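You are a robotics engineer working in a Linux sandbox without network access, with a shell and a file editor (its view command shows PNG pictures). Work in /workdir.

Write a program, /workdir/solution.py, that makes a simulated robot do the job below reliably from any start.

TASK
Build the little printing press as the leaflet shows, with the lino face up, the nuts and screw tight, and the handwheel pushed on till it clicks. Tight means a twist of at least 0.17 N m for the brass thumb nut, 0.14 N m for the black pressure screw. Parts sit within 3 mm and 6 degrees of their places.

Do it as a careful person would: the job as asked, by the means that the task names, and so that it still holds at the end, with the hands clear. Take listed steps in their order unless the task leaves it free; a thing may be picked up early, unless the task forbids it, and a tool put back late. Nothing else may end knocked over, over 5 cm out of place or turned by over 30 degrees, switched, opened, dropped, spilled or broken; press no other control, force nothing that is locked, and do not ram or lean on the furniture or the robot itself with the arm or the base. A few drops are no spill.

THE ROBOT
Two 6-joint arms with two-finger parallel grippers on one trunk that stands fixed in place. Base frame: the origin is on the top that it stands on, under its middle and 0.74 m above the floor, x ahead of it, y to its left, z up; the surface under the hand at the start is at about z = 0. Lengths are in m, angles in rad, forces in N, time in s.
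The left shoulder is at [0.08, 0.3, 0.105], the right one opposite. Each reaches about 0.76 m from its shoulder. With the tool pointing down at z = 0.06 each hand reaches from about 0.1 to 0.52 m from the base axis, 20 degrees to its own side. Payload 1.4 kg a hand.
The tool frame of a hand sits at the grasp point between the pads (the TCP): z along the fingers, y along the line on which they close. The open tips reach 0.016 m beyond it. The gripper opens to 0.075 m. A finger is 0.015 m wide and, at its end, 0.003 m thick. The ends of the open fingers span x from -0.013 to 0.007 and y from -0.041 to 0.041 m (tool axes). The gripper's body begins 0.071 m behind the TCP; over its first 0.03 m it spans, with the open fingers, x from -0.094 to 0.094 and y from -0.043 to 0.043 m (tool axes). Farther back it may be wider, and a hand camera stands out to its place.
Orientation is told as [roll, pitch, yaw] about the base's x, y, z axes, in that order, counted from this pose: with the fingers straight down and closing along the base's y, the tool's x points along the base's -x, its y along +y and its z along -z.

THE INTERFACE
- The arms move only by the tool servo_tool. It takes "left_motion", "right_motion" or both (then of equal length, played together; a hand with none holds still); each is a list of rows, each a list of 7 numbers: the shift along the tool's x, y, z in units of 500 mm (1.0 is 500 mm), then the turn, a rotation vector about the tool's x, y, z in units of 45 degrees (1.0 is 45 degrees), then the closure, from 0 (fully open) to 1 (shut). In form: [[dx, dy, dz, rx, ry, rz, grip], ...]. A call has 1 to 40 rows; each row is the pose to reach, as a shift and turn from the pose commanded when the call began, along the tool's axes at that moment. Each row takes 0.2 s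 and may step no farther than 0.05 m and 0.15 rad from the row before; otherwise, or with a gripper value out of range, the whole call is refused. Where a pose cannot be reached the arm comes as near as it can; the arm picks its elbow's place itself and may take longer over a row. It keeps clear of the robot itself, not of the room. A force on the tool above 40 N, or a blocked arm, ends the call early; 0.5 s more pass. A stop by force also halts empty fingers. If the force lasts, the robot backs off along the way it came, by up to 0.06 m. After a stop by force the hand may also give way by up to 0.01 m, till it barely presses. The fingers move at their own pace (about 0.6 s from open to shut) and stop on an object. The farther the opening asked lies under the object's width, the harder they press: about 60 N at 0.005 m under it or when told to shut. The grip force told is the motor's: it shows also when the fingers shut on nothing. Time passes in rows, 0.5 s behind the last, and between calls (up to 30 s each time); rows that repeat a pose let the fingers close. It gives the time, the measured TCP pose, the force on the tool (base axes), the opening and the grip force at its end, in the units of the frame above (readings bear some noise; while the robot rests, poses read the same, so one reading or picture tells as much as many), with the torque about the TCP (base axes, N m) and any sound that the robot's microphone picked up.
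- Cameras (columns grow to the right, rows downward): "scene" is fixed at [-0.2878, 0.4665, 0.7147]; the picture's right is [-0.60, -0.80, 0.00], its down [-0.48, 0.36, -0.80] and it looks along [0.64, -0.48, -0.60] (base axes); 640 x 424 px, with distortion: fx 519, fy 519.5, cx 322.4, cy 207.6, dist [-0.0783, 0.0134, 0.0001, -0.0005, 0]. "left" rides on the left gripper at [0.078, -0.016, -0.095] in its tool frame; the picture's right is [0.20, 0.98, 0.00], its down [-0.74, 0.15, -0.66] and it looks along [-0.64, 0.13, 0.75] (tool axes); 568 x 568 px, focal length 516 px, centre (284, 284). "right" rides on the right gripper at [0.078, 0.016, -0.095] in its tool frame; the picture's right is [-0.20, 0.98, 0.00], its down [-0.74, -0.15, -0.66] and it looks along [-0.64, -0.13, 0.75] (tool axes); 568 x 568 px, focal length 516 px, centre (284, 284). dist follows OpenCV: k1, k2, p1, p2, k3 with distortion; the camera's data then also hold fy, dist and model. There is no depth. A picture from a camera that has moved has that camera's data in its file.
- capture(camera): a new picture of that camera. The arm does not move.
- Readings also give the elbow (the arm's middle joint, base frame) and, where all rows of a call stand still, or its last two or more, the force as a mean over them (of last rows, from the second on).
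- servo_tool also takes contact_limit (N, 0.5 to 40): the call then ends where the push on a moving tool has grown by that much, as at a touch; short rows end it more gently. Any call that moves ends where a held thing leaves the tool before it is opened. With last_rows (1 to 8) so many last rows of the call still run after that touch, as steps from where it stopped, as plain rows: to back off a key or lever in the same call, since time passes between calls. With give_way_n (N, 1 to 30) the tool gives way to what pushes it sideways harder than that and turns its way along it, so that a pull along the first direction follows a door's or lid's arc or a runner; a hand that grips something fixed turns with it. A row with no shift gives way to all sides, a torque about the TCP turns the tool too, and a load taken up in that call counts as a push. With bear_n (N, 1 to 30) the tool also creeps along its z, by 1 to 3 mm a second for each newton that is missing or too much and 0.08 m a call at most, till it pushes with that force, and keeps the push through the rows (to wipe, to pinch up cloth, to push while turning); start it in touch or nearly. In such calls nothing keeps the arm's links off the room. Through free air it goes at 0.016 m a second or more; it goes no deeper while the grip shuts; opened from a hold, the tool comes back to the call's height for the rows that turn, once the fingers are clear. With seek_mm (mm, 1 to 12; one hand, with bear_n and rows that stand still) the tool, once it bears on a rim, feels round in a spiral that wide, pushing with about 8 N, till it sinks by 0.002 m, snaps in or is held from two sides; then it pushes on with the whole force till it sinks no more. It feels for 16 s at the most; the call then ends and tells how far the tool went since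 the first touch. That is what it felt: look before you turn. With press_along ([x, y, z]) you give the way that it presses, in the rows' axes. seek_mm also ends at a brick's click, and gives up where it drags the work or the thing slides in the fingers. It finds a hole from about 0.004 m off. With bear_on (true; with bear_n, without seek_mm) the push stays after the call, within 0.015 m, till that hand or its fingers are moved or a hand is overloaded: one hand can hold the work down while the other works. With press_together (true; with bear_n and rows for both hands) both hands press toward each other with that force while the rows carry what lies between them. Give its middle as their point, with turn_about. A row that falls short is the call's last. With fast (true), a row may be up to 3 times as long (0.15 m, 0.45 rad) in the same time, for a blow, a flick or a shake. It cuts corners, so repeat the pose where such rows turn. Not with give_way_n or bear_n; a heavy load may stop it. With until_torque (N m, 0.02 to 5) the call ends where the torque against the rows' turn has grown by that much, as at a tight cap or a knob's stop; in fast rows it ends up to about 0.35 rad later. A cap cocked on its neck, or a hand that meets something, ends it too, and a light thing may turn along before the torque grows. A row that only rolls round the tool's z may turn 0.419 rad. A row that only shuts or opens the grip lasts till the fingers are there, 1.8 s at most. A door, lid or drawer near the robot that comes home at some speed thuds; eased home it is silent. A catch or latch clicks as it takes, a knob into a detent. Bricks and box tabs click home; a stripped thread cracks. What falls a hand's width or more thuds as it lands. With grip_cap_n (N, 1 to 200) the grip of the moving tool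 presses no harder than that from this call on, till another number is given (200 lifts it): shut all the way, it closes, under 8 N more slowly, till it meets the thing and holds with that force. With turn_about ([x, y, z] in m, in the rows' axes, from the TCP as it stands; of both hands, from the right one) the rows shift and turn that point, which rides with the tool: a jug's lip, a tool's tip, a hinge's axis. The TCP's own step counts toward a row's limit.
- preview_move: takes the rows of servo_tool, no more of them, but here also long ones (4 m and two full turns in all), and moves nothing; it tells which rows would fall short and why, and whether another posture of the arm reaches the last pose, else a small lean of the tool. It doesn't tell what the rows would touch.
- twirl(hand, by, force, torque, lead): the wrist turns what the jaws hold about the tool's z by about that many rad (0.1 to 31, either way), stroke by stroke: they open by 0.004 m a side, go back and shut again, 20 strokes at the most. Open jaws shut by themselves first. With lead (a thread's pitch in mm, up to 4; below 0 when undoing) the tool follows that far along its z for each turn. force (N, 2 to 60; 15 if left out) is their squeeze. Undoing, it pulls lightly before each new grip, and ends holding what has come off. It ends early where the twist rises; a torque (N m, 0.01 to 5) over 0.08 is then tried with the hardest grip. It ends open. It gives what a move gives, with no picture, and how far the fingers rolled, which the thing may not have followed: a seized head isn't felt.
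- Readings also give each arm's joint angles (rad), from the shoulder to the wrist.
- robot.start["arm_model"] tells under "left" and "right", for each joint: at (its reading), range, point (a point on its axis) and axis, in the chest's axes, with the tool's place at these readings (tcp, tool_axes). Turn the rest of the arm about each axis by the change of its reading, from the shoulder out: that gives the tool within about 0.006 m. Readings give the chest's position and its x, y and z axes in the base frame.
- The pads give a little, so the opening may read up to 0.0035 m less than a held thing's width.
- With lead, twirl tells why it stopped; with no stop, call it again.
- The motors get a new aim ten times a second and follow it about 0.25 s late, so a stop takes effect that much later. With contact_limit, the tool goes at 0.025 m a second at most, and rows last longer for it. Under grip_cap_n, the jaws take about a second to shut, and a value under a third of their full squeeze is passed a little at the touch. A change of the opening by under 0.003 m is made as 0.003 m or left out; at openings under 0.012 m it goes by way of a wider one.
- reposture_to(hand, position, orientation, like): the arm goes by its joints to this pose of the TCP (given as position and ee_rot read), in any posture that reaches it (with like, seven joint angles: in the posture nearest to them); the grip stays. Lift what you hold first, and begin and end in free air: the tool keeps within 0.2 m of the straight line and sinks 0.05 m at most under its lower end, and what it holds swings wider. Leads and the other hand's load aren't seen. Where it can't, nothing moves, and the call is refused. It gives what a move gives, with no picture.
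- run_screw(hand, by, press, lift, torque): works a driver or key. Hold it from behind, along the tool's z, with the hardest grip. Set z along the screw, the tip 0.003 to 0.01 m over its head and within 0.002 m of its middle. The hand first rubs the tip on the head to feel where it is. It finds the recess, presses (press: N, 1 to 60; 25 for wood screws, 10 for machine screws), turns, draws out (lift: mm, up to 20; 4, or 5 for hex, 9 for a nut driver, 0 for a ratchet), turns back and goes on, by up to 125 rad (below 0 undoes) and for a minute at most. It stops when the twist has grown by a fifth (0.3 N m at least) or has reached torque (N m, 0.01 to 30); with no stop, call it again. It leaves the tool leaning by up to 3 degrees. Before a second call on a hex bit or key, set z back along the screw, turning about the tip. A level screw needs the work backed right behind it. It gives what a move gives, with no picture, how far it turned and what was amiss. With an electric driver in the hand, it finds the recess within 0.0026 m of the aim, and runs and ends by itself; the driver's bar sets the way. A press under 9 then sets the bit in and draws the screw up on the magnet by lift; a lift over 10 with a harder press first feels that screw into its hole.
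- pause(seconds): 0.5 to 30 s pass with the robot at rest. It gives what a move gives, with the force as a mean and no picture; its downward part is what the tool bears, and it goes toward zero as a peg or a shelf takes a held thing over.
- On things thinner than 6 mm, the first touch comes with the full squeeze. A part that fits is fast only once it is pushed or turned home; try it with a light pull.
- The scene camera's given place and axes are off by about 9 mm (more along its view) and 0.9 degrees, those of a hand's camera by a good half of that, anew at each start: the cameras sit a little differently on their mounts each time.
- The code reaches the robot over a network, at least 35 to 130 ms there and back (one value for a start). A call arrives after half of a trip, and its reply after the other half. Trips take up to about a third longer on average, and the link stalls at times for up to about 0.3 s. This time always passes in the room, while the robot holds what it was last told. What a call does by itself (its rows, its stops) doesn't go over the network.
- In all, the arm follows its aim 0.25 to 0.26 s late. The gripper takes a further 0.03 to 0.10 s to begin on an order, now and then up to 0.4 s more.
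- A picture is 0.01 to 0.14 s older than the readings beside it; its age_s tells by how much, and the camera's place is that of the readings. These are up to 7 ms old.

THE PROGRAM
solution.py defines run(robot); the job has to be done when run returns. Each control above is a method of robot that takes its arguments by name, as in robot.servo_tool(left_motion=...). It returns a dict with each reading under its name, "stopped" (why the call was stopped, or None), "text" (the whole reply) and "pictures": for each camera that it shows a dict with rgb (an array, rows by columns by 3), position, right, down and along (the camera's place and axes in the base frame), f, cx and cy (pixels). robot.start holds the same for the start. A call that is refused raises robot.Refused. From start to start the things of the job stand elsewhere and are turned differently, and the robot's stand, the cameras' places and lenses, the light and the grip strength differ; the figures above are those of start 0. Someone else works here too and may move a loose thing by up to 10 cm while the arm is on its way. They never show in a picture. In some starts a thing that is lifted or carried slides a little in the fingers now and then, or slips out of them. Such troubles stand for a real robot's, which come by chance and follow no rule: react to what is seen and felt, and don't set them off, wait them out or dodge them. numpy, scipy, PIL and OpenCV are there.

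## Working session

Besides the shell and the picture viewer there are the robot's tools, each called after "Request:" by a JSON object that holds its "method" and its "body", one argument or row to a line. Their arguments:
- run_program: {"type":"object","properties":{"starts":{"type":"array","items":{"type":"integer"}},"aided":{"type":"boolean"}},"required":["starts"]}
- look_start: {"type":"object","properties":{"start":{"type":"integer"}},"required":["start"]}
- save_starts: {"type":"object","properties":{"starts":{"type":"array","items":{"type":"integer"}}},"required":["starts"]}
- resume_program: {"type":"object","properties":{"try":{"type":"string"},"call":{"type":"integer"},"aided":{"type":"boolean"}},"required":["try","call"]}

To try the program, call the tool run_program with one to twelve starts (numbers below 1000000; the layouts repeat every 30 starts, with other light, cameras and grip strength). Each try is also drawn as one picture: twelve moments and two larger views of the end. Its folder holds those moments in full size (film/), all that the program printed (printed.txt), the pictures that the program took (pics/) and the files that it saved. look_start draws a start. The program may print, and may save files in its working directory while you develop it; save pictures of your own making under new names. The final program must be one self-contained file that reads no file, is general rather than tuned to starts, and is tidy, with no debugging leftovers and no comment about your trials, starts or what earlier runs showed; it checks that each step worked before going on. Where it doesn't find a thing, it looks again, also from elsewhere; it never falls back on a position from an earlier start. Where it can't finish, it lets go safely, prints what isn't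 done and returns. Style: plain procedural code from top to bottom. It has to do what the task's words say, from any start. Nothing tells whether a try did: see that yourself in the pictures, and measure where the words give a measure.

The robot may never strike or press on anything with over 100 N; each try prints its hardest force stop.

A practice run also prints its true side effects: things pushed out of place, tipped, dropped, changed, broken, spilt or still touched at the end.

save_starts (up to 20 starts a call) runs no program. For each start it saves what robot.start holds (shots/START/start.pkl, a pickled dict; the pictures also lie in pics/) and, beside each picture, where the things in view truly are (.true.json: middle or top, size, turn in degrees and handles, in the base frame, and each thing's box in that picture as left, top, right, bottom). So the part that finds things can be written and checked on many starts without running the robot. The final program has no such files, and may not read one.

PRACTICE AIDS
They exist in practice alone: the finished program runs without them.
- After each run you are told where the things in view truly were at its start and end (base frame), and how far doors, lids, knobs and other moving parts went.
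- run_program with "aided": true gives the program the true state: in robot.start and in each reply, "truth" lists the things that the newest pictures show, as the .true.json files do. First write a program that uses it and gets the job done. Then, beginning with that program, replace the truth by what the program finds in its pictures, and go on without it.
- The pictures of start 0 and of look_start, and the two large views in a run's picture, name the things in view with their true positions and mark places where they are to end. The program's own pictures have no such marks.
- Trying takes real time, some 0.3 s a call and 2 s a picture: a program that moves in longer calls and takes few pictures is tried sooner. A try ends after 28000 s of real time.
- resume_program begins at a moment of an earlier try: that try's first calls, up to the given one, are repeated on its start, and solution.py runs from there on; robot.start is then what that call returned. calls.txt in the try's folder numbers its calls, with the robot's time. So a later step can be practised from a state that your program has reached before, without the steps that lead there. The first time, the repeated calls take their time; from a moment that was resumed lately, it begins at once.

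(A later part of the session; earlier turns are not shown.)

```bash
cd /workdir; wc -l src/*.py; cat src/a_geometry.py src/b_shapes.py
```

```text
   205 src/a_geometry.py
   184 src/b_shapes.py
   155 src/c_vision.py
   142 src/c_with_search.py
   138 src/d_arms.py
   209 src/e_motion.py
   229 src/f_looking.py
   166 src/g_finding.py
   200 src/h_planning.py
   332 src/i_handling.py
    71 src/j_screwing.py
    57 src/j_wheel.py
    47 src/k_job.py
    14 src/z_run.py
  2149 total
"""Builds the little printing press with both arms.

The hand cameras find the parts by matching their shapes. Pictures of the press frame
calibrate the arms. Each part is taken with a grasp that also suits its place, lined up
by sight, set in and checked. Poses are 4 x 4 matrices in metres; shapes are given in mm.
"""
import functools
import itertools
from types import SimpleNamespace as Record

import cv2
import numpy as np
from scipy.optimize import least_squares
from scipy.sparse.csgraph import dijkstra
from scipy.spatial import ConvexHull

X, Y, Z = np.eye(3)
MM = 0.001
PI = np.pi
HERE = np.eye(4)
invert = np.linalg.inv


class Trouble(Exception):
    """A step did not work out."""


# ---------------------------------------------------------------- poses

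def rigid(turn=(0, 0, 0), shift=(0, 0, 0)):
    pose = np.eye(4)
    pose[:3, :3] = cv2.Rodrigues(np.array(turn, float))[0]
    pose[:3, 3] = shift
    return pose


def moved(shift):
    return rigid(shift=shift)


def from_axes(x, y, z, origin):
    pose = np.eye(4)
    left, _, right = np.linalg.svd(np.array([x, y, z], float).T)
    pose[:3, :3], pose[:3, 3] = left @ right, origin
    return pose


def apply(pose, points):
    return points @ pose[:3, :3].T + pose[:3, 3]


def apply_all(poses, points):
    return points @ np.swapaxes(poses[:, :3, :3], 1, 2) + poses[:, None, :3, 3]


def twist(pose):
    """The shift and the rotation vector of a pose."""
    return np.concatenate([pose[:3, 3], cv2.Rodrigues(pose[:3, :3])[0].ravel()])


def untwist(step):
    return rigid(step[3:], step[:3])


def adjoint(pose):
    """Carries a small twist from a pose's own axes to those that the pose is given in."""
    carry = np.zeros((6, 6))
    carry[:3, :3] = carry[3:, 3:] = pose[:3, :3]
    carry[:3, 3:] = np.cross(pose[:3, 3], pose[:3, :3].T).T
    return carry


def turned_about(point, turn):
    return moved(point) @ rigid(turn) @ moved(-np.asarray(point))


def length(vectors):
    return np.sqrt(np.sum(np.square(vectors), axis=-1))


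def unit(vectors):
    return vectors / (length(vectors)[..., None] + 1e-12)


def angle_between(a, b):
    return np.arccos(np.clip(np.sum(unit(a) * unit(b), axis=-1), -1, 1))


# ---------------------------------------------------------------- shapes made of convex solids

def box(xs, ys, zs):
    return np.array(list(itertools.product(xs, ys, zs)), float)


def stack(*layers):
    """A solid through rectangles, each given as (xs, ys, z)."""
    return np.vstack([box(xs, ys, [z]) for xs, ys, z in layers])


def lathe(profile, axis=Z, origin=(0, 0, 0), sides=32):
    """A round solid from (radius, height) pairs."""
    turns = np.arange(sides)[:, None] * 2 * PI / sides
    circle = np.cos(turns) * np.roll(axis, 1) + np.sin(turns) * np.roll(axis, 2)
    return np.vstack([radius * circle + height * axis + origin for radius, height in profile])


def both(size):
    return -size, size


def mirrored(solids, *axes):
    for axis in axes:
        solids = solids + [solid * (1 - 2 * axis) for solid in solids]
    return solids


def depth(shape, points):
    """How far points lie outside the shape (below zero: inside)."""
    heights = points @ shape.planes[:, :3].T + shape.planes[:, 3]
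    return np.maximum.reduceat(heights, shape.first, axis=1).min(1)


def edge_samples(corners, hull, step):
    """Rows of point, direction and the two face normals along a solid's edges."""
    rows = []
    normals = hull.equations[:, :3]
    for face, (triangle, neighbours) in enumerate(zip(hull.simplices, hull.neighbors)):
        for k, other in enumerate(neighbours):
            if other > face and normals[face] @ normals[other] < 0.9999:
                a, b = corners[np.delete(triangle, k)]
                count = max(1, round(length(b - a) / step))
                shares = (np.arange(count)[:, None] + 0.5) / count
                rest = np.concatenate([unit(b - a), normals[face], normals[other]])
                rows.append(np.hstack([a + shares * (b - a), np.tile(rest, (count, 1))]))
    return np.vstack(rows)


def skin_samples(corners, hull, spacing):
    """Rows of point and normal, strewn evenly over a solid's faces."""
    triangles = corners[hull.simplices]
    areas = length(np.cross(triangles[:, 1] - triangles[:, 0], triangles[:, 2] - triangles[:, 0])) / 2
    chance = np.random.default_rng(0)
    faces = chance.choice(len(areas), int(areas.sum() / spacing ** 2) + 1, p=areas / areas.sum())
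    shares = chance.dirichlet([2, 2, 2], len(faces))
    return np.hstack([np.einsum("nk,nkd->nd", shares, triangles[faces]), hull.equations[faces, :3]])


def make_shape(painted, rings=(), step=2.0):
    """painted: {tint: solids}. rings: (centre, radius, normal) of circles seen on its faces."""
    tints = [tint for tint in painted for _ in painted[tint]]
    solids = [solid * MM for tint in painted for solid in painted[tint]]
    hulls = [ConvexHull(solid) for solid in solids]
    planes = [np.unique(hull.equations.round(6), axis=0) for hull in hulls]
    corners = np.vstack(solids)
    shape = Record(solids=solids, corners=corners, low=corners.min(0), high=corners.max(0),
                   planes=np.vstack(planes), first=np.cumsum([0] + [len(p) for p in planes[:-1]]),
                   outlines={})
    shape.centre = (shape.low + shape.high) / 2
    shape.radius = length(corners - shape.centre).max()

    edges = np.vstack([edge_samples(solid, hull, step * MM) for solid, hull in zip(solids, hulls)])
    at, one, two = edges[:, :3], edges[:, 6:9], edges[:, 9:12]
    left, right, over = (depth(shape, at + 0.2 * MM * unit(way)) < 0 for way in (one - two, two - one, one + two))
    sharp = np.sum(one * two, axis=1) < 0.92
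    keep = np.where(sharp, np.where(over, left ^ right, ~(left ^ right)), ~over)
    edges, sharp = edges[keep], sharp[keep]
    shape.hull_points = np.vstack([edges[:, :3], corners])
    for centre, radius, normal in rings:
        spokes = lathe([(1, 0)], np.abs(normal), sides=max(12, int(2 * PI * radius / step)))
        normals = np.tile(normal, (len(spokes), 2))
        edges = np.vstack([edges, np.hstack([(centre + radius * spokes) * MM, np.cross(normal, spokes), normals])])
        sharp = np.append(sharp, np.ones(len(spokes), bool))
    shape.edges, shape.sharp = edges, sharp

    skins = [skin_samples(solid, hull, shape.radius / 7) for solid, hull in zip(solids, hulls)]
    skin, tint = np.vstack(skins), np.repeat(tints, [len(rows) for rows in skins])
    outside = depth(shape, skin[:, :3] + 0.3 * MM * skin[:, 3:]) > 0
    shape.skin, shape.tint = skin[outside], tint[outside]
    points = np.vstack([shape.hull_points, shape.skin[:, :3]])
    shape.cloud = points[np.unique((points / min(0.018, shape.radius / 3)).round(), axis=0, return_index=True)[1]]
    return shape


def hidden(shape, eye, points, swell=-0.05 * MM):
    """Which points the shape, grown by swell, hides from the eye (all in the shape's axes)."""
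    rays = points - eye
    reach = length(rays)[:, None]
    slope = (rays / reach) @ shape.planes[:, :3].T
    meets = (swell - shape.planes[:, :3] @ eye - shape.planes[:, 3]) / np.where(np.abs(slope) < 1e-9, 1e-9, slope)
    enter = np.maximum.reduceat(np.where(slope < -1e-9, meets, 0), shape.first, axis=1)
    leave = np.minimum.reduceat(np.where(slope >= -1e-9, meets, 9), shape.first, axis=1)
    return ((enter < leave) & (enter < reach - 0.7 * MM)).any(1)


def gap(shape, pose, other, other_pose, far=0.02):
    """The clearance between two shapes, told up to far."""
    if length(apply(pose, shape.centre) - apply(other_pose, other.centre)) > shape.radius + other.radius + far:
        return far
    relative = invert(pose) @ other_pose
    for body, points in ((shape, apply(relative, other.hull_points)), (other, apply(invert(relative), shape.hull_points))):
        near = points[((points > body.low - far) & (points < body.high + far)).all(1)]
        if len(near):
            far = min(far, depth(body, near).min())
    return far


# ---------------------------------------------------------------- the press and its parts
# Every part is drawn as it sits in the press: x along the bed, y along the rollers, z up.

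STUDS = [np.array([-18.5, 41, 0]), np.array([18.5, -41, 0])]


def frame_shape():
    post = np.vstack([stack(((10.6, 41.8), (35.2, 46.9), 11.7), ((11.6, 26), (35.2, 46.9), 121.9)),
                      box([10.6], (35.2, 46.9), [120])])
    legs = [box(xs, (18.9, 25.3), (11.7, 43.3)) for xs in ((20.2, 29.9), (69.5, 79))]
    guide = stack(((15, 26.2), (29.6, 35.2), 44.1), ((15, 26.2), (29.6, 35.2), 58.8), ((15, 26.2), (34, 35.2), 62.5))
    studs = [lathe([(2.95, 121.9), (2.95, 145.3), (2, 146.2)], origin=stud, sides=16) for stud in STUDS]
    return make_shape({
        "green": [box(both(85), both(55.9), (1.3, 11.7))] + mirrored([post] + legs, X, Y)
        + mirrored([box(both(10.6), (35.2, 46.9), (11.7, 21.6))], Y),
        "steel": mirrored([box((16.9, 82.1), (18, 26.2), (43.3, 50))], X, Y) + studs,
        "bronze": mirrored([guide], X, Y)}, step=3)


def board_shape():
    """The parts board with its wooden rests, in the frame's axes."""
    rests = mirrored([box((-80, 40), (371, 380), (0, 15))], Y) + [box((80, 102), (154, 176), (0, 23.3))]
    rests += [box((48.5, 92), (y - 4, y + 4), (0, 9.5)) for y in (-167, -223)]
    for (x, half), y in itertools.product(((-30, 16), (-120, 11)), (-154, -236)):
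        rests += [box((x - half, x + half), (y - 4, y + 4), (0, 10))]
        rests += [box((x + side * half, x + side * (half - 5.2)), (y - 4, y + 4), (10, 20.4)) for side in (-1, 1)]
    rests += [box((-82, -26), ys, (0, 11)) for ys in ((-305, -299.5), (-325, -319))]
    rests += [box(xs, (-319, -305), (0, 11)) for xs in ((-82, -77), (-31, -26))]
    rests += [box((-40, 60), (276, 324), (0, 9.5)), box((-10, 50), (155, 175), (0, 9.5))]
    return make_shape({"grey": [box((-170, 130), both(380), (-6, 0))], "wood": rests}, step=5)


def surroundings_shape():
    """Room to keep out of, in the frame's axes: the leaflet, the wall and the goods beside the board."""
    return make_shape({"grey": [stack(((153, 400), (-200, 320), -6), ((275, 400), (-200, 320), 270)),
                                box((350, 400), both(800), (-6, 700)), box((220, 400), both(800), (-6, 30)),
                                box((-200, 50), (-800, -415), (-6, 45)), box((120, 400), (600, 800), (-6, 60))]}, step=15)


def bearing_shape():
    foot = stack((both(8.55), both(9), 0), (both(10.06), both(9), 2.5), (both(10.06), both(9), 9.1))
    prong = stack(((5.23, 10.06), both(9), 9.1), ((5.23, 10.06), both(9), 31), ((8, 10.06), both(9), 36))
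    flange = stack(((10.06, 14), (7.7, 9), 2.5), ((10.06, 14), (6.25, 9), 5.5), ((10.06, 14), (6.25, 9), 36))
    return make_shape({"bronze": [foot] + mirrored([prong], X) + mirrored([flange], X, Y)}, step=1.5)


def block_shape():
    core = stack((both(8.3), both(4.9), 0), (both(10.06), both(6.25), 2.5), (both(10.06), both(6.25), 16))
    cheek = stack((both(14), (7.7, 9), 5), (both(14), (6.25, 9), 8), (both(14), (6.25, 9), 16))
    return make_shape({"black": [core] + mirrored([cheek], Y)}, step=1.5)


def steel_roller_shape():
    return make_shape({"steel": [lathe([(13, -29), (14, -28), (14, 28), (13, 29)], Y),
                                 lathe([(4, -78), (5, -77), (5, 49), (4, 50)], Y, sides=20)]})


def rubber_roller_shape():
    return make_shape({"black": [lathe([(13.85, -34.5), (13.85, 34.5)], Y)], "steel": [lathe([(10, -47), (10, 47)], Y)]})


def bed_shape():
    rim = mirrored([box((27.8, 75), both(28.75), (5, 10))], X) + mirrored([box(both(27.8), (22.2, 28.75), (5, 10))], Y)
    return make_shape({"steel": [box(both(75), both(28.75), (0.3, 5))] + rim}, step=2.5)


def lino_shape():
    return make_shape({"wood": [box(both(27), both(21.8), (0.7, 10.5))], "print": [box(both(27), both(21.8), (10.5, 12.8))]})


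def yoke_shape():
    return make_shape({"steel": [box(both(14), both(34), (0.2, 9.9))] + mirrored([box(both(8.9), (34, 47), (0.2, 9.9))], Y)})


def bridge_shape():
    holes = [((0, 0, 14), 3.6, Z)] + [(stud + z * Z, 3.2, way * Z) for stud in STUDS for z, way in ((9.9, 1), (0, -1))]
    return make_shape({"green": [box(both(26), both(53), (0, 9.9))], "brass": [lathe([(9.1, 9.9), (9.1, 14)], sides=24)]}, holes)


def nut_shape():
    return make_shape({"brass": [lathe([(10.8, 4), (10.8, 14)]), lathe([(6, 0), (6, 4)], sides=20)]},
                      [((0, 0, 14), 2.75, Z), ((0, 0, 0), 2.75, -Z)], step=1.5)


def screw_shape():
    return make_shape({"black": [lathe([(14.7, 36), (14.7, 46.5), (13.5, 48)])],
                       "steel": [lathe([(2.7, 0), (4, 1.5), (4, 36)], sides=20)]}, step=1.5)


def wheel_shape():
    disc = lathe([(26, 0), (28, -2), (28, -12), (26, -14)], Y, sides=40)
    return make_shape({"red": [disc]}, [((0, 0, 0), 4.9, Y), ((0, -14, 0), 20.4, -Y), ((0, -14, 0), 9.1, -Y)])


def along(axis, places, start=(0, 0, 0)):
    return [np.add(start, place * axis) for place in places]


def make_kind(name, shape, tint, ups, grips, axis=Z, folds=2, weight=0.5):
    """ups: the ways up that it can rest. grips: (closing axis, width, middles). It looks the same folds times round axis."""
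    return Record(name=name, shape=shape, tint=tint, ups=ups, grips=grips, axis=axis, round=folds > 2, weight=weight, grasps=None,
                  twins=np.array([rigid(axis * 2 * PI * k / folds) for k in range(folds)]))


def make_kinds():
    kinds = [
        make_kind("bed", bed_shape(), "steel", [Z], [(Y, 58, along(X, (0, 25, 40, 46, 52, 60), 7 * Z))], weight=3),
        make_kind("bridge", bridge_shape(), "green", [Z, -Z], [(X, 52, box([0], (0, 12, 24), (5, 9)))], weight=2),
        make_kind("steel roller", steel_roller_shape(), "steel", [Z], [(X, 28, along(Y, range(-24, 25, 6)))], Y, 24, 5),
        make_kind("rubber roller", rubber_roller_shape(), "black", [Z], [(X, 28, along(Y, (-16, -8, 0, 8, 16)))], Y, 24, 2),
        make_kind("yoke", yoke_shape(), "steel", [Z], [(X, 28, along(Y, (0, 10, 20), 6 * Z))], weight=2),
        make_kind("handwheel", wheel_shape(), "red", [Z, Y, -Y],
                  [(X, 56, [(0, -7, 0)]), (Y, 14, [(0, -7, 20)]), (-Y, 14, [(0, -7, 20)])], Y, 24),
        make_kind("lino", lino_shape(), "print", [Z],
                  [(Y, 44, box((0, 10, 17, 22), [0], (9, 12, 15))), (X, 54, box([0], (0, 10), (9, 12)))], weight=0.2),
        make_kind("screw", screw_shape(), "black", [X, Z, -Z],
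                  [(X, 30, along(Z, (40, 44))), (X, 8, along(Z, (18, 26))), (Z, 12, [(0, 12, 42)]), (-Z, 12, [(0, 12, 42)])], Z, 24),
        make_kind("bearing", bearing_shape(), "bronze", [Z, Y, X],
                  [(Y, 18, box((0, 7), [0], (8, 19, 29))), (X, 28, along(Z, (12, 20, 28)))]),
        make_kind("block", block_shape(), "black", [Z, Y, X, -Z], [(Y, 18, box((0, 6), [0], (9, 12))), (X, 28, along(Z, (9, 12)))]),
        make_kind("nut", nut_shape(), "brass", [Z, -Z, X, unit(X + Z)],
                  [(X, 22, along(Z, (8, 11))), (Z, 14, [(0, 0, 7)]), (-Z, 14, [(0, 0, 7)])], Z, 24, 0.2)]
    kinds = {kind.name: kind for kind in kinds}
    kinds["rubber roller"].twins = np.vstack([kinds["rubber roller"].twins, rigid(PI * Z) @ kinds["rubber roller"].twins])
    return kinds


def make_step(name, place, gates, drop, guided, base=None, way=Z, entry=HERE, twist=0):
    """A step of the leaflet: a part's place in the frame, or on a base that is another part. The hand leaves it at entry.

    It is lined up at gates mm out along way. The hand should bring it to within drop mm of its entry, and within guided
    mm it gets there alone. A threaded part has to take twist N m."""
    seat = moved(np.multiply(place, MM))
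    return Record(name=name, seat=seat, entry=seat @ entry, direct=entry is HERE, gates=np.multiply(gates, MM),
                  drop=drop * MM, guided=guided * MM, base=base, way=way, twist=twist)


STEPS = [make_step("bearing", (0, y, 21.6), (130, 103), 50, 75) for y in (41, -41)] + [
    make_step("steel roller", (0, 0, 36.2), (130,), 55, 70),
    make_step("bed", (-0.7, 0, 50.3), (102, 16), 7, 9),
    make_step("lino", (-0.7, 0, 55), (76, 9), 0, 2, "bed", entry=rigid(0.112 * Y, (-0.014, 0, 0.003))),
    make_step("rubber roller", (0, 0, 82), (83, 56), 25, 35)] + [
    make_step("block", (0, y, 92), (60, 33), 18, 21) for y in (41, -41)] + [
    make_step("yoke", (0, 0, 108), (44, 17), 9, 11),
    make_step("bridge", (0, 0, 122), (36, 27), 5, 12)] + [
    make_step("nut", stud + 131.9 * Z, (21, 11), 2, 4, entry=moved(6.4 * MM * Z), twist=0.17) for stud in STUDS] + [
    make_step("screw", (0, 0, 117.9), (28, 13), 2, 4, "bridge", entry=moved(8 * MM * Z), twist=0.14),
    make_step("handwheel", (0, -66, 36.2), (28, 18), 0, 0, way=-Y)]


# ---------------------------------------------------------------- the hand, in the tool's axes

def finger_solids(opening):
    cuts = [((-4.5, 6.4), (0, 2.7), 16), ((-13.5, 6.8), (0, 4.1), 6), ((-27.4, 7.8), (0, 6.6), -12.6),
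            ((-42, 8.8), (0.9, 13.5), -32), ((-66, 13), (0.5, 19), -52)]
    solids = [stack(a, b) for a, b in zip(cuts, cuts[1:])] + [box((-93, 14), (0, 22), (-66, -52))]
    return mirrored([solid + Y * opening / 2 for solid in solids], Y)


@functools.cache
def fingers_shape(opening):
    return make_shape({"black": finger_solids(opening)}, step=1.5)


@functools.cache
def hand_shape(side, opening):
    """The whole hand at an opening in whole mm. side is 1 for the left one and -1 for the right."""
    camera = np.array([87, -18 * side, -105])
    body = [box((-94, 8), both(44), (-84, -66)), box((-94, -70), both(18), (-110, -84)),
            lathe([(32, -84), (32, -196)], origin=(-44, 0, 0), sides=12),
            np.vstack([box(both(5), both(5), both(5)) + end for end in (camera, (-20, 0, -114))]),
            lathe([(12, -19), (20, -8), (20, 8), (12, 19)], origin=camera, sides=8)]
    return make_shape({"black": finger_solids(opening) + body}, step=4)


@functools.cache
def hand_points(side, width, opening):
    """Points all over a hand whose fingers move between two openings."""
    shapes = [hand_shape(side, opening)] + [fingers_shape(size) for size in (width, (width + opening) // 2)]
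    skins = [skin_samples(solid, ConvexHull(solid), 3.5 * MM)[:, :3] for solid in shapes[0].solids]
    points = np.vstack([shapes[0].hull_points] + skins + [shape.hull_points[shape.hull_points[:, 2] > -0.01] for shape in shapes[1:]])
    return points[(depth(shapes[0], points) > -MM) | (points[:, 2] > -0.01)].astype(np.float32)
```

```bash
cd /workdir; cat src/d_arms.py src/e_motion.py
```

```text
# ---------------------------------------------------------------- the arms' kinematics
# Joints: base, shoulder, elbow, wrist pitch, wrist yaw, roll. All of this works on stacks of poses, too.

JOINTS = [0, 1, 3, 4, 5, 6]
SHOULDER, UPPER_ARM, FOREARM, WRIST = 0.02 * X, 0.264 * Z, 0.245 * X + 0.06 * Z, -0.074 * Z
TOOL_DOWN = np.diag([-1.0, 1, -1, 1])
FLANGE = moved((-0.044, 0, -0.1663)) @ TOOL_DOWN
ARM_BALLS = [(0, (0, 0, -75), 55), (0, (12, 0, -10), 52), (1, (0, 0, 60), 42), (1, (0, 0, 110), 36), (1, (0, 0, 160), 36),
             (1, (0, 0, 210), 42), (2, (0, 0, 5), 55), (2, (40, 0, 55), 48), (2, (95, 0, 60), 35), (2, (145, 0, 60), 33),
             (2, (195, 0, 60), 35), (3, (0, 0, -5), 48), (3, (68, 0, -74), 44)]
HAND_BALLS = [((-44, 0, -160), 47), ((-48, 0, -115), 42), ((-70, 26, -70), 40), ((-70, -26, -70), 40), ((-14, 26, -66), 42),
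              ((-14, -26, -66), 42), ((-10, 36, -18), 24), ((-10, -36, -18), 24), ((-8, 0, -14), 30), ((0, 38, 8), 10),
              ((0, -38, 8), 10), ((35, 0, -110), 18), ((87, 0, -105), 22)]
RADII = np.array([ball[-1] for ball in ARM_BALLS + HAND_BALLS]) * MM
FOOT = np.array([[9, 83, 37, 27], [9, -83, 37, 27]]) * MM
POLE = np.array([[40, 0, 15, 48], [35, 0, 55, 38]] + [[40 - 0.33 * z, 0, z, 26] for z in range(90, 600, 35)]) * MM


def spin(axis, angles):
    """A stack of turns about coordinate axis 0, 1 or 2."""
    poses = np.zeros(np.shape(angles) + (4, 4)) + np.eye(4)
    i, j = (axis + 1) % 3, (axis + 2) % 3
    poses[..., i, i] = poses[..., j, j] = np.cos(angles)
    poses[..., j, i] = np.sin(angles)
    poses[..., i, j] = -poses[..., j, i]
    return poses


def links(arm, joints):
    """The poses of turret, upper arm, forearm, wrist and tool."""
    q = np.moveaxis(joints, -1, 0)
    turret = moved(arm.base) @ spin(2, q[0])
    upper = turret @ moved(SHOULDER) @ spin(1, q[1])
    fore = upper @ moved(UPPER_ARM) @ spin(1, q[2] - PI / 2)
    wrist = fore @ moved(FOREARM) @ spin(1, q[3] - PI / 2)
    return turret, upper, fore, wrist, wrist @ moved(WRIST) @ spin(0, PI / 2 - q[4]) @ spin(2, -q[5]) @ FLANGE


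def solve(arm, tools):
    """The joints that give these tool poses; not a number where the arm is too short."""
    hand = tools @ invert(FLANGE)
    out = hand[..., :3, 3] - arm.base
    base = np.arctan2(out[..., 1], out[..., 0])
    hand = spin(2, -base) @ hand
    pitch = np.arctan2(hand[..., 0, 2], hand[..., 2, 2])
    far = length(out[..., :2]) - SHOULDER[0] - WRIST[2] * np.sin(pitch)
    high = out[..., 2] - WRIST[2] * np.cos(pitch)
    upper, fore = UPPER_ARM[2], length(FOREARM)
    cosine = (far ** 2 + high ** 2 - upper ** 2 - fore ** 2) / (2 * upper * fore)
    bend = np.arccos(np.where(np.abs(cosine) < 1, cosine, np.nan))
    shoulder = np.arctan2(far, high) - np.arctan2(fore * np.sin(bend), upper + fore * np.cos(bend))
    elbow = bend + np.arctan2(FOREARM[2], FOREARM[0])
    return np.stack([base, shoulder, elbow, pitch + PI - shoulder - elbow, PI / 2 + np.arcsin(hand[..., 1, 2].clip(-1, 1)),
                     np.arctan2(-hand[..., 1, 0], hand[..., 1, 1])], axis=-1)


def joint_errors(errors, joints):
    """How far the joints truly stand from their readings: an offset each, and sag under the arm's weight."""
    q = np.moveaxis(joints, -1, 0)
    hand = 0.15 * np.sin(q[1] + q[2] + q[3])
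    fore = hand + 0.25 * np.sin(q[1] + q[2] - 0.24)
    levers = np.stack([0 * hand, fore + 0.26 * np.sin(q[1]), fore, hand, 0.1 * np.cos(q[4]), 0 * hand], axis=-1)
    return errors[:6] + errors[6:12] * levers


def camera_at(arm, joints, errors=None):
    """Where the hand's camera truly is at these joint readings."""
    errors = arm.errors if errors is None else errors
    return arm.offset @ links(arm, joints + joint_errors(errors, joints))[-1] @ arm.lens @ untwist(errors[12:])


def tool_at(arm, joints):
    """Where the fingers truly are at these joint readings."""
    return camera_at(arm, joints) @ invert(arm.eye)


def joints_for(arm, tools):
    """The joint readings that truly bring the fingers to these poses."""
    true = solve(arm, invert(arm.offset) @ tools @ arm.eye @ invert(arm.lens @ untwist(arm.errors[12:])))
    return true - joint_errors(arm.errors, true - joint_errors(arm.errors, true))


def balls(arm, joints):
    """The middles of the balls that stand for the arm and its hand."""
    poses = links(arm, joints + joint_errors(arm.errors, joints))
    hand = [(4, np.add(at, -0.2 * arm.side * max(at[0], 0) * Y), radius) for at, radius in HAND_BALLS]
    return np.stack([poses[link][..., :3, :3] @ np.multiply(at, MM) + poses[link][..., :3, 3]
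                     for link, at, _ in ARM_BALLS + hand], axis=-2)


def ball_gap(middles, radii, others, other_radii):
    return (length(middles[..., None, :] - others[..., None, :, :]) - radii[:, None] - other_radii).min((-1, -2))


def body_gap(arm, middles):
    """The clearance of an arm's balls from its own foot and lower links, from the pole and from the table."""
    outer = len(ARM_BALLS) - 1
    own = ball_gap(middles[..., outer:, :], RADII[outer:], middles[..., :6, :], RADII[:6])
    foot = ball_gap(middles[..., outer:, :], RADII[outer:], arm.base * (X + Y) + FOOT[:, :3], FOOT[:, 3])
    pole = ball_gap(middles[..., 4:, :], RADII[4:], POLE[:, :3], POLE[:, 3]) + 0.005
    table = (middles[..., 6:outer + 2, 2] - RADII[6:outer + 2]).min(-1)
    return np.min([own, foot, pole, table], axis=0)


def strain(arm, joints, spare=0.03):
    """A cost for postures: it grows near the joints' ends and the body, and is infinite beyond them."""
    room = np.minimum(joints - arm.limits[:, 0], arm.limits[:, 1] - joints)
    fine = (room > spare).all(-1)
    cost = np.full(joints.shape[:-1], np.inf)
    clearance = body_gap(arm, balls(arm, joints[fine]))
    cost[fine] = np.where(clearance > 0, 4 * np.exp(-clearance.clip(0) / 0.008) + np.exp(-room[fine] / 0.1).sum(-1)
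                          + 0.3 * (joints[fine][:, 4] - PI / 2) ** 2, np.inf)
    return cost


def read_pose(reading, name):
    roll, pitch, yaw = reading[name + "_ee_rot"]
    return rigid(yaw * Z, reading[name + "_position"]) @ rigid(pitch * Y) @ rigid(roll * X) @ TOOL_DOWN


def camera_pose(shot):
    return from_axes(shot["right"], shot["down"], shot["along"], shot["position"])


def make_arm(start, name):
    model = start["arm_model"][name]
    limits = np.array(model["range"])[JOINTS]
    limits[0] = np.sort(limits[0] * model["axis"][0][2])
    limits[2, 0], limits[4] = 0.5, (0.4, PI - 0.4)
    side = 1 if name == "left" else -1
    arm = Record(name=name, side=side, limits=limits, errors=np.zeros(18), sightings=[], droop=np.zeros(6), closure=0,
                 held=None, white=None, offset=np.eye(4),
                 base=np.add(start["chest position"], [*model["point"][0][:2], model["point"][1][2]]),
                 lens=invert(read_pose(start, name)) @ camera_pose(start["pictures"][name]))
    arm.eye = arm.lens
    return arm


# ---------------------------------------------------------------- commanding the arms
# A joint trails its command by its friction (the play) and by its load (the droop).

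world = Record(clicked=False)
PLAY = np.array([5, 8, 10, 9, 7, 7]) * 0.001
FULL_OPENING = 0.075


def other(arm):
    return world.arms[arm is world.arms[0]]


def take(reading):
    for arm in world.arms:
        arm.joints = solve(arm, read_pose(reading, arm.name))
        arm.opening = reading[arm.name + "_gripper_width"]
        if arm.held:
            arm.held.pose = tool_at(arm, arm.joints) @ invert(arm.held.grasp)
    world.reading = reading
    world.clicked |= any(word in reading["text"].partition("heard:")[2] for word in ("click", "snap"))


def check_hold(arm):
    part = arm.held
    if part and arm.opening < part.width * MM * 0.75 - 2 * MM:
        arm.held = None
        forget(part)
        set_fingers(arm, FULL_OPENING / 3)
        raise Trouble("the %s slipped out of the fingers" % part.kind.name)


def send(arm, aims, **options):
    """Plays commanded postures as rows, and tells whether all of them were followed."""
    for first in range(0, len(aims), 24):
        batch = np.array(aims[first:first + 24])
        steps = [twist(pose) for pose in invert(links(arm, arm.aim)[-1]) @ links(arm, batch)[-1]]
        rows = [[*(step[:3] / 0.5).tolist(), *(step[3:] / (PI / 4)).tolist(), float(arm.closure)] for step in steps]
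        take(world.robot.servo_tool(**{arm.name + "_motion": rows}, **options))
        short = world.reading["stopped"] or any(words in world.reading["text"] for words in ("out of reach", "would meet"))
        arm.aim, arm.droop = (arm.joints, np.zeros(6)) if short else (batch[-1], arm.droop)
        check_hold(arm)
        if short:
            return False
    return True


def spaced(arm, start, end, shift, turn):
    """Postures from after start to end, so that the tool steps no farther than shift and turn."""
    tools = links(arm, np.linspace(start, end, 11))[-1]
    steps = np.array([twist(invert(a) @ b) for a, b in zip(tools, tools[1:])])
    count = int(10 * max(length(steps[:, :3]).max() / shift, length(steps[:, 3:]).max() / turn)) + 1
    return list(np.linspace(start, end, count + 1)[1:])


def line_to(arm, tool, shift=0.01, turn=0.06):
    """Postures along the straight line from the fingers to a pose."""
    here = tool_at(arm, arm.joints)
    step = twist(invert(here) @ tool)
    count = int(max(length(step[:3]) / shift, length(step[3:]) / turn)) + 1
    return postures_for(arm, [here @ untwist(step * (k + 1) / count) for k in range(count)])


def postures_for(arm, tools):
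    postures = joints_for(arm, np.array(tools))
    if not np.isfinite(postures).all():
        raise Trouble("the %s arm is too short" % arm.name)
    return postures.clip(arm.limits[:, 0] + 0.025, arm.limits[:, 1] - 0.025)


def follow(arm, postures, **options):
    """Goes through postures, with each joint's command ahead by its play."""
    aims = postures + arm.droop + PLAY * np.tanh(np.diff(np.vstack([arm.joints, postures]), axis=0) / 0.002)
    return send(arm, spaced(arm, arm.aim, aims[0], 0.045, 0.14) + list(aims[1:]), **options)


def glide(arm, tool, free=True):
    """Goes straight to a pose with a fading tremble that frees the joints from their friction. Free air tells the droop.

    Gives the shift from that pose to where the fingers end."""
    postures = line_to(arm, tool, 0.01 if free else 0.003)
    ways = PLAY * np.array(list(itertools.product((1, -1), repeat=6)))
    tips = links(arm, postures[-1] + np.vstack([ways, np.zeros(6)]))[-1][:, :3, 3]
    sizes = np.concatenate([np.full(len(postures), 2.6), np.geomspace(3.2, 0.9, 14), [0]])
    tremble = (sizes * (-1) ** np.arange(len(sizes)))[:, None] * ways[length(tips[:-1] - tips[-1]).argmin()]
    aims = np.vstack([postures, np.tile(postures[-1], (15, 1))]) + arm.droop + tremble
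    if send(arm, spaced(arm, arm.aim, aims[0], 0.045, 0.14) + list(aims[1:])) and free:
        arm.droop = arm.droop + (0.9 if len(postures) > 1 else 0.5) * (postures[-1] - arm.joints)
    return tool_at(arm, arm.joints)[:3, 3] - tool[:3, 3]


def advance(arm, tool):
    """Goes straight on to a pose in short strides, till something is in the way. Gives how far short it ends."""
    way = unit(tool[:3, 3] - tool_at(arm, arm.joints)[:3, 3])
    postures = line_to(arm, tool, 0.006)
    for stride in np.array_split(postures, (len(postures) + 3) // 4):
        follow(arm, stride)
        if (tool_at(arm, stride[-1]) - tool_at(arm, arm.joints))[:3, 3] @ way > 5 * MM:
            break
    return (tool - tool_at(arm, arm.joints))[:3, 3] @ way


def relax(arm):
    """Stops pushing, and stays."""
    send(arm, spaced(arm, arm.aim, arm.joints + arm.droop, 0.02, 0.1))


def set_fingers(arm, opening, squeeze=200):
    arm.closure = np.clip(1 - opening / FULL_OPENING, 0, 1)
    send(arm, [arm.aim] * (3 if squeeze == 200 else 5), grip_cap_n=squeeze)


# ---------------------------------------------------------------- finding a free way

def without(things, others):
    return [thing for thing in things if not any(thing is other for other in others)]


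def obstacles(apart):
    return without(world.fixtures + world.parts, [apart])


def hand_of(arm):
    return hand_shape(arm.side, 5 * round(arm.opening / 0.005))


def clearance(arm, joints, far=0.05):
    """For a stack of postures: how far arm, hand and load keep from everything else, and their lowest points."""
    middles = balls(arm, joints)
    tools = tool_at(arm, joints)
    others = np.vstack([balls(other(arm), other(arm).joints), POLE[:, :3], middles[0, :1]])
    sizes = np.concatenate([RADII, POLE[:, 3], RADII[:1]])
    room = np.minimum(body_gap(arm, middles) + 0.012, ball_gap(middles, RADII, others[:len(RADII)], RADII) - 0.008)
    points = apply_all(tools, hand_of(arm).cloud)
    if arm.held:
        load = apply_all(tools @ invert(arm.held.grasp), arm.held.shape.cloud)
        room = np.minimum(room, ball_gap(load, np.zeros(load.shape[1]), others, sizes))
        points = np.hstack([points, load])
    lowest = points[..., 2].min(1)
    radii = np.concatenate([RADII[6:len(ARM_BALLS)], np.zeros(points.shape[1])])
    points = np.hstack([middles[:, 6:len(ARM_BALLS)], points])
    for thing in obstacles(arm.held):
        local = apply(invert(thing.pose), points)
        outside = np.maximum(thing.shape.low - local, local - thing.shape.high).max(-1) - radii
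        near = outside < far
        if near.any():
            outside[near] = depth(thing.shape, local[near]) - np.broadcast_to(radii, near.shape)[near]
            room = np.minimum(room, outside.min(1))
    return np.minimum(room, far), lowest


def route(arm, goal):
    """Postures that lead to the goal, clear of everything and high over the table; none if there is no way."""
    ends = np.array([arm.joints, goal])
    room, low = clearance(arm, ends)
    places = tool_at(arm, ends)

    def free(joints):
        away = length(tool_at(arm, joints)[:, None, :3, 3] - places[:, :3, 3])
        clear, lowest = clearance(arm, joints)
        return ((clear > np.minimum(world.margin, (room - 0.002 + 0.15 * away).min(1)))
                & (lowest > np.minimum(0.07 + world.margin, (low - 0.002 + 0.4 * away).min(1))))

    nodes = [ends - lift * np.eye(6)[1] for lift in (0.1, 0.2, 0.35, 0.5, 0.7)]
    for step in (0.03, 0.06, 0.1):
        nodes += [joints_for(arm, places @ moved(-step * Z)), joints_for(arm, moved(step * Z) @ places)]
    shares = world.chance.uniform(size=(150, 1))
    nodes.append(ends[0] + shares * (ends[1] - ends[0]) + world.chance.normal((0, -0.4, 0, 0, 0, 0), 0.35, (150, 6)))
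    nodes = np.vstack(nodes)
    nodes = nodes[np.isfinite(nodes).all(1)].clip(arm.limits[:, 0] + 0.04, arm.limits[:, 1] - 0.04)
    nodes = np.vstack([ends, nodes[free(nodes)]])
    costs = length((nodes[:, None] - nodes) * [1, 1, 1, 0.7, 0.7, 0.4]) + 0.1
    checked = set()
    for _ in range(400):
        before = dijkstra(costs, indices=1, return_predecessors=True)[1]
        if before[0] < 0:
            break
        path = [0]
        while path[-1] != 1:
            path.append(before[path[-1]])
        for leg in zip(path, path[1:]):
            if leg not in checked and not free(np.array(spaced(arm, *nodes[list(leg)], 0.012, 0.06))).all():
                costs[leg] = costs[leg[::-1]] = np.inf
                break
            checked.add(leg)
        else:
            return nodes[path[1:]]
    return []


def travel(arm, goal):
    """Goes to a posture. Where the hand is hemmed in or is stopped, it rises and tries another way."""
    for attempt in range(3):
        if attempt:
            withdraw(arm, 0.05)
        postures, arm.offset = [arm.joints], np.eye(4)
        for posture in route(arm, goal):
            postures += spaced(arm, postures[-1], posture, 0.035, 0.11)
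        if len(postures) > 1 and follow(arm, np.array(postures[1:])):
            arm.droop = arm.droop + 0.5 * (goal - arm.joints)
            return
    raise Trouble("the %s arm finds no free way" % arm.name)


def park(arm):
    """Draws an arm with an empty hand back to its own side."""
    rest = solve(arm, moved((0.24, 0.41 * arm.side, 0.2)) @ rigid(0.55 * arm.side * Z) @ rigid(-0.3 * Y) @ TOOL_DOWN)
    if np.abs(arm.joints - rest).max() > 0.1 and not arm.held:
        travel(arm, rest)
```

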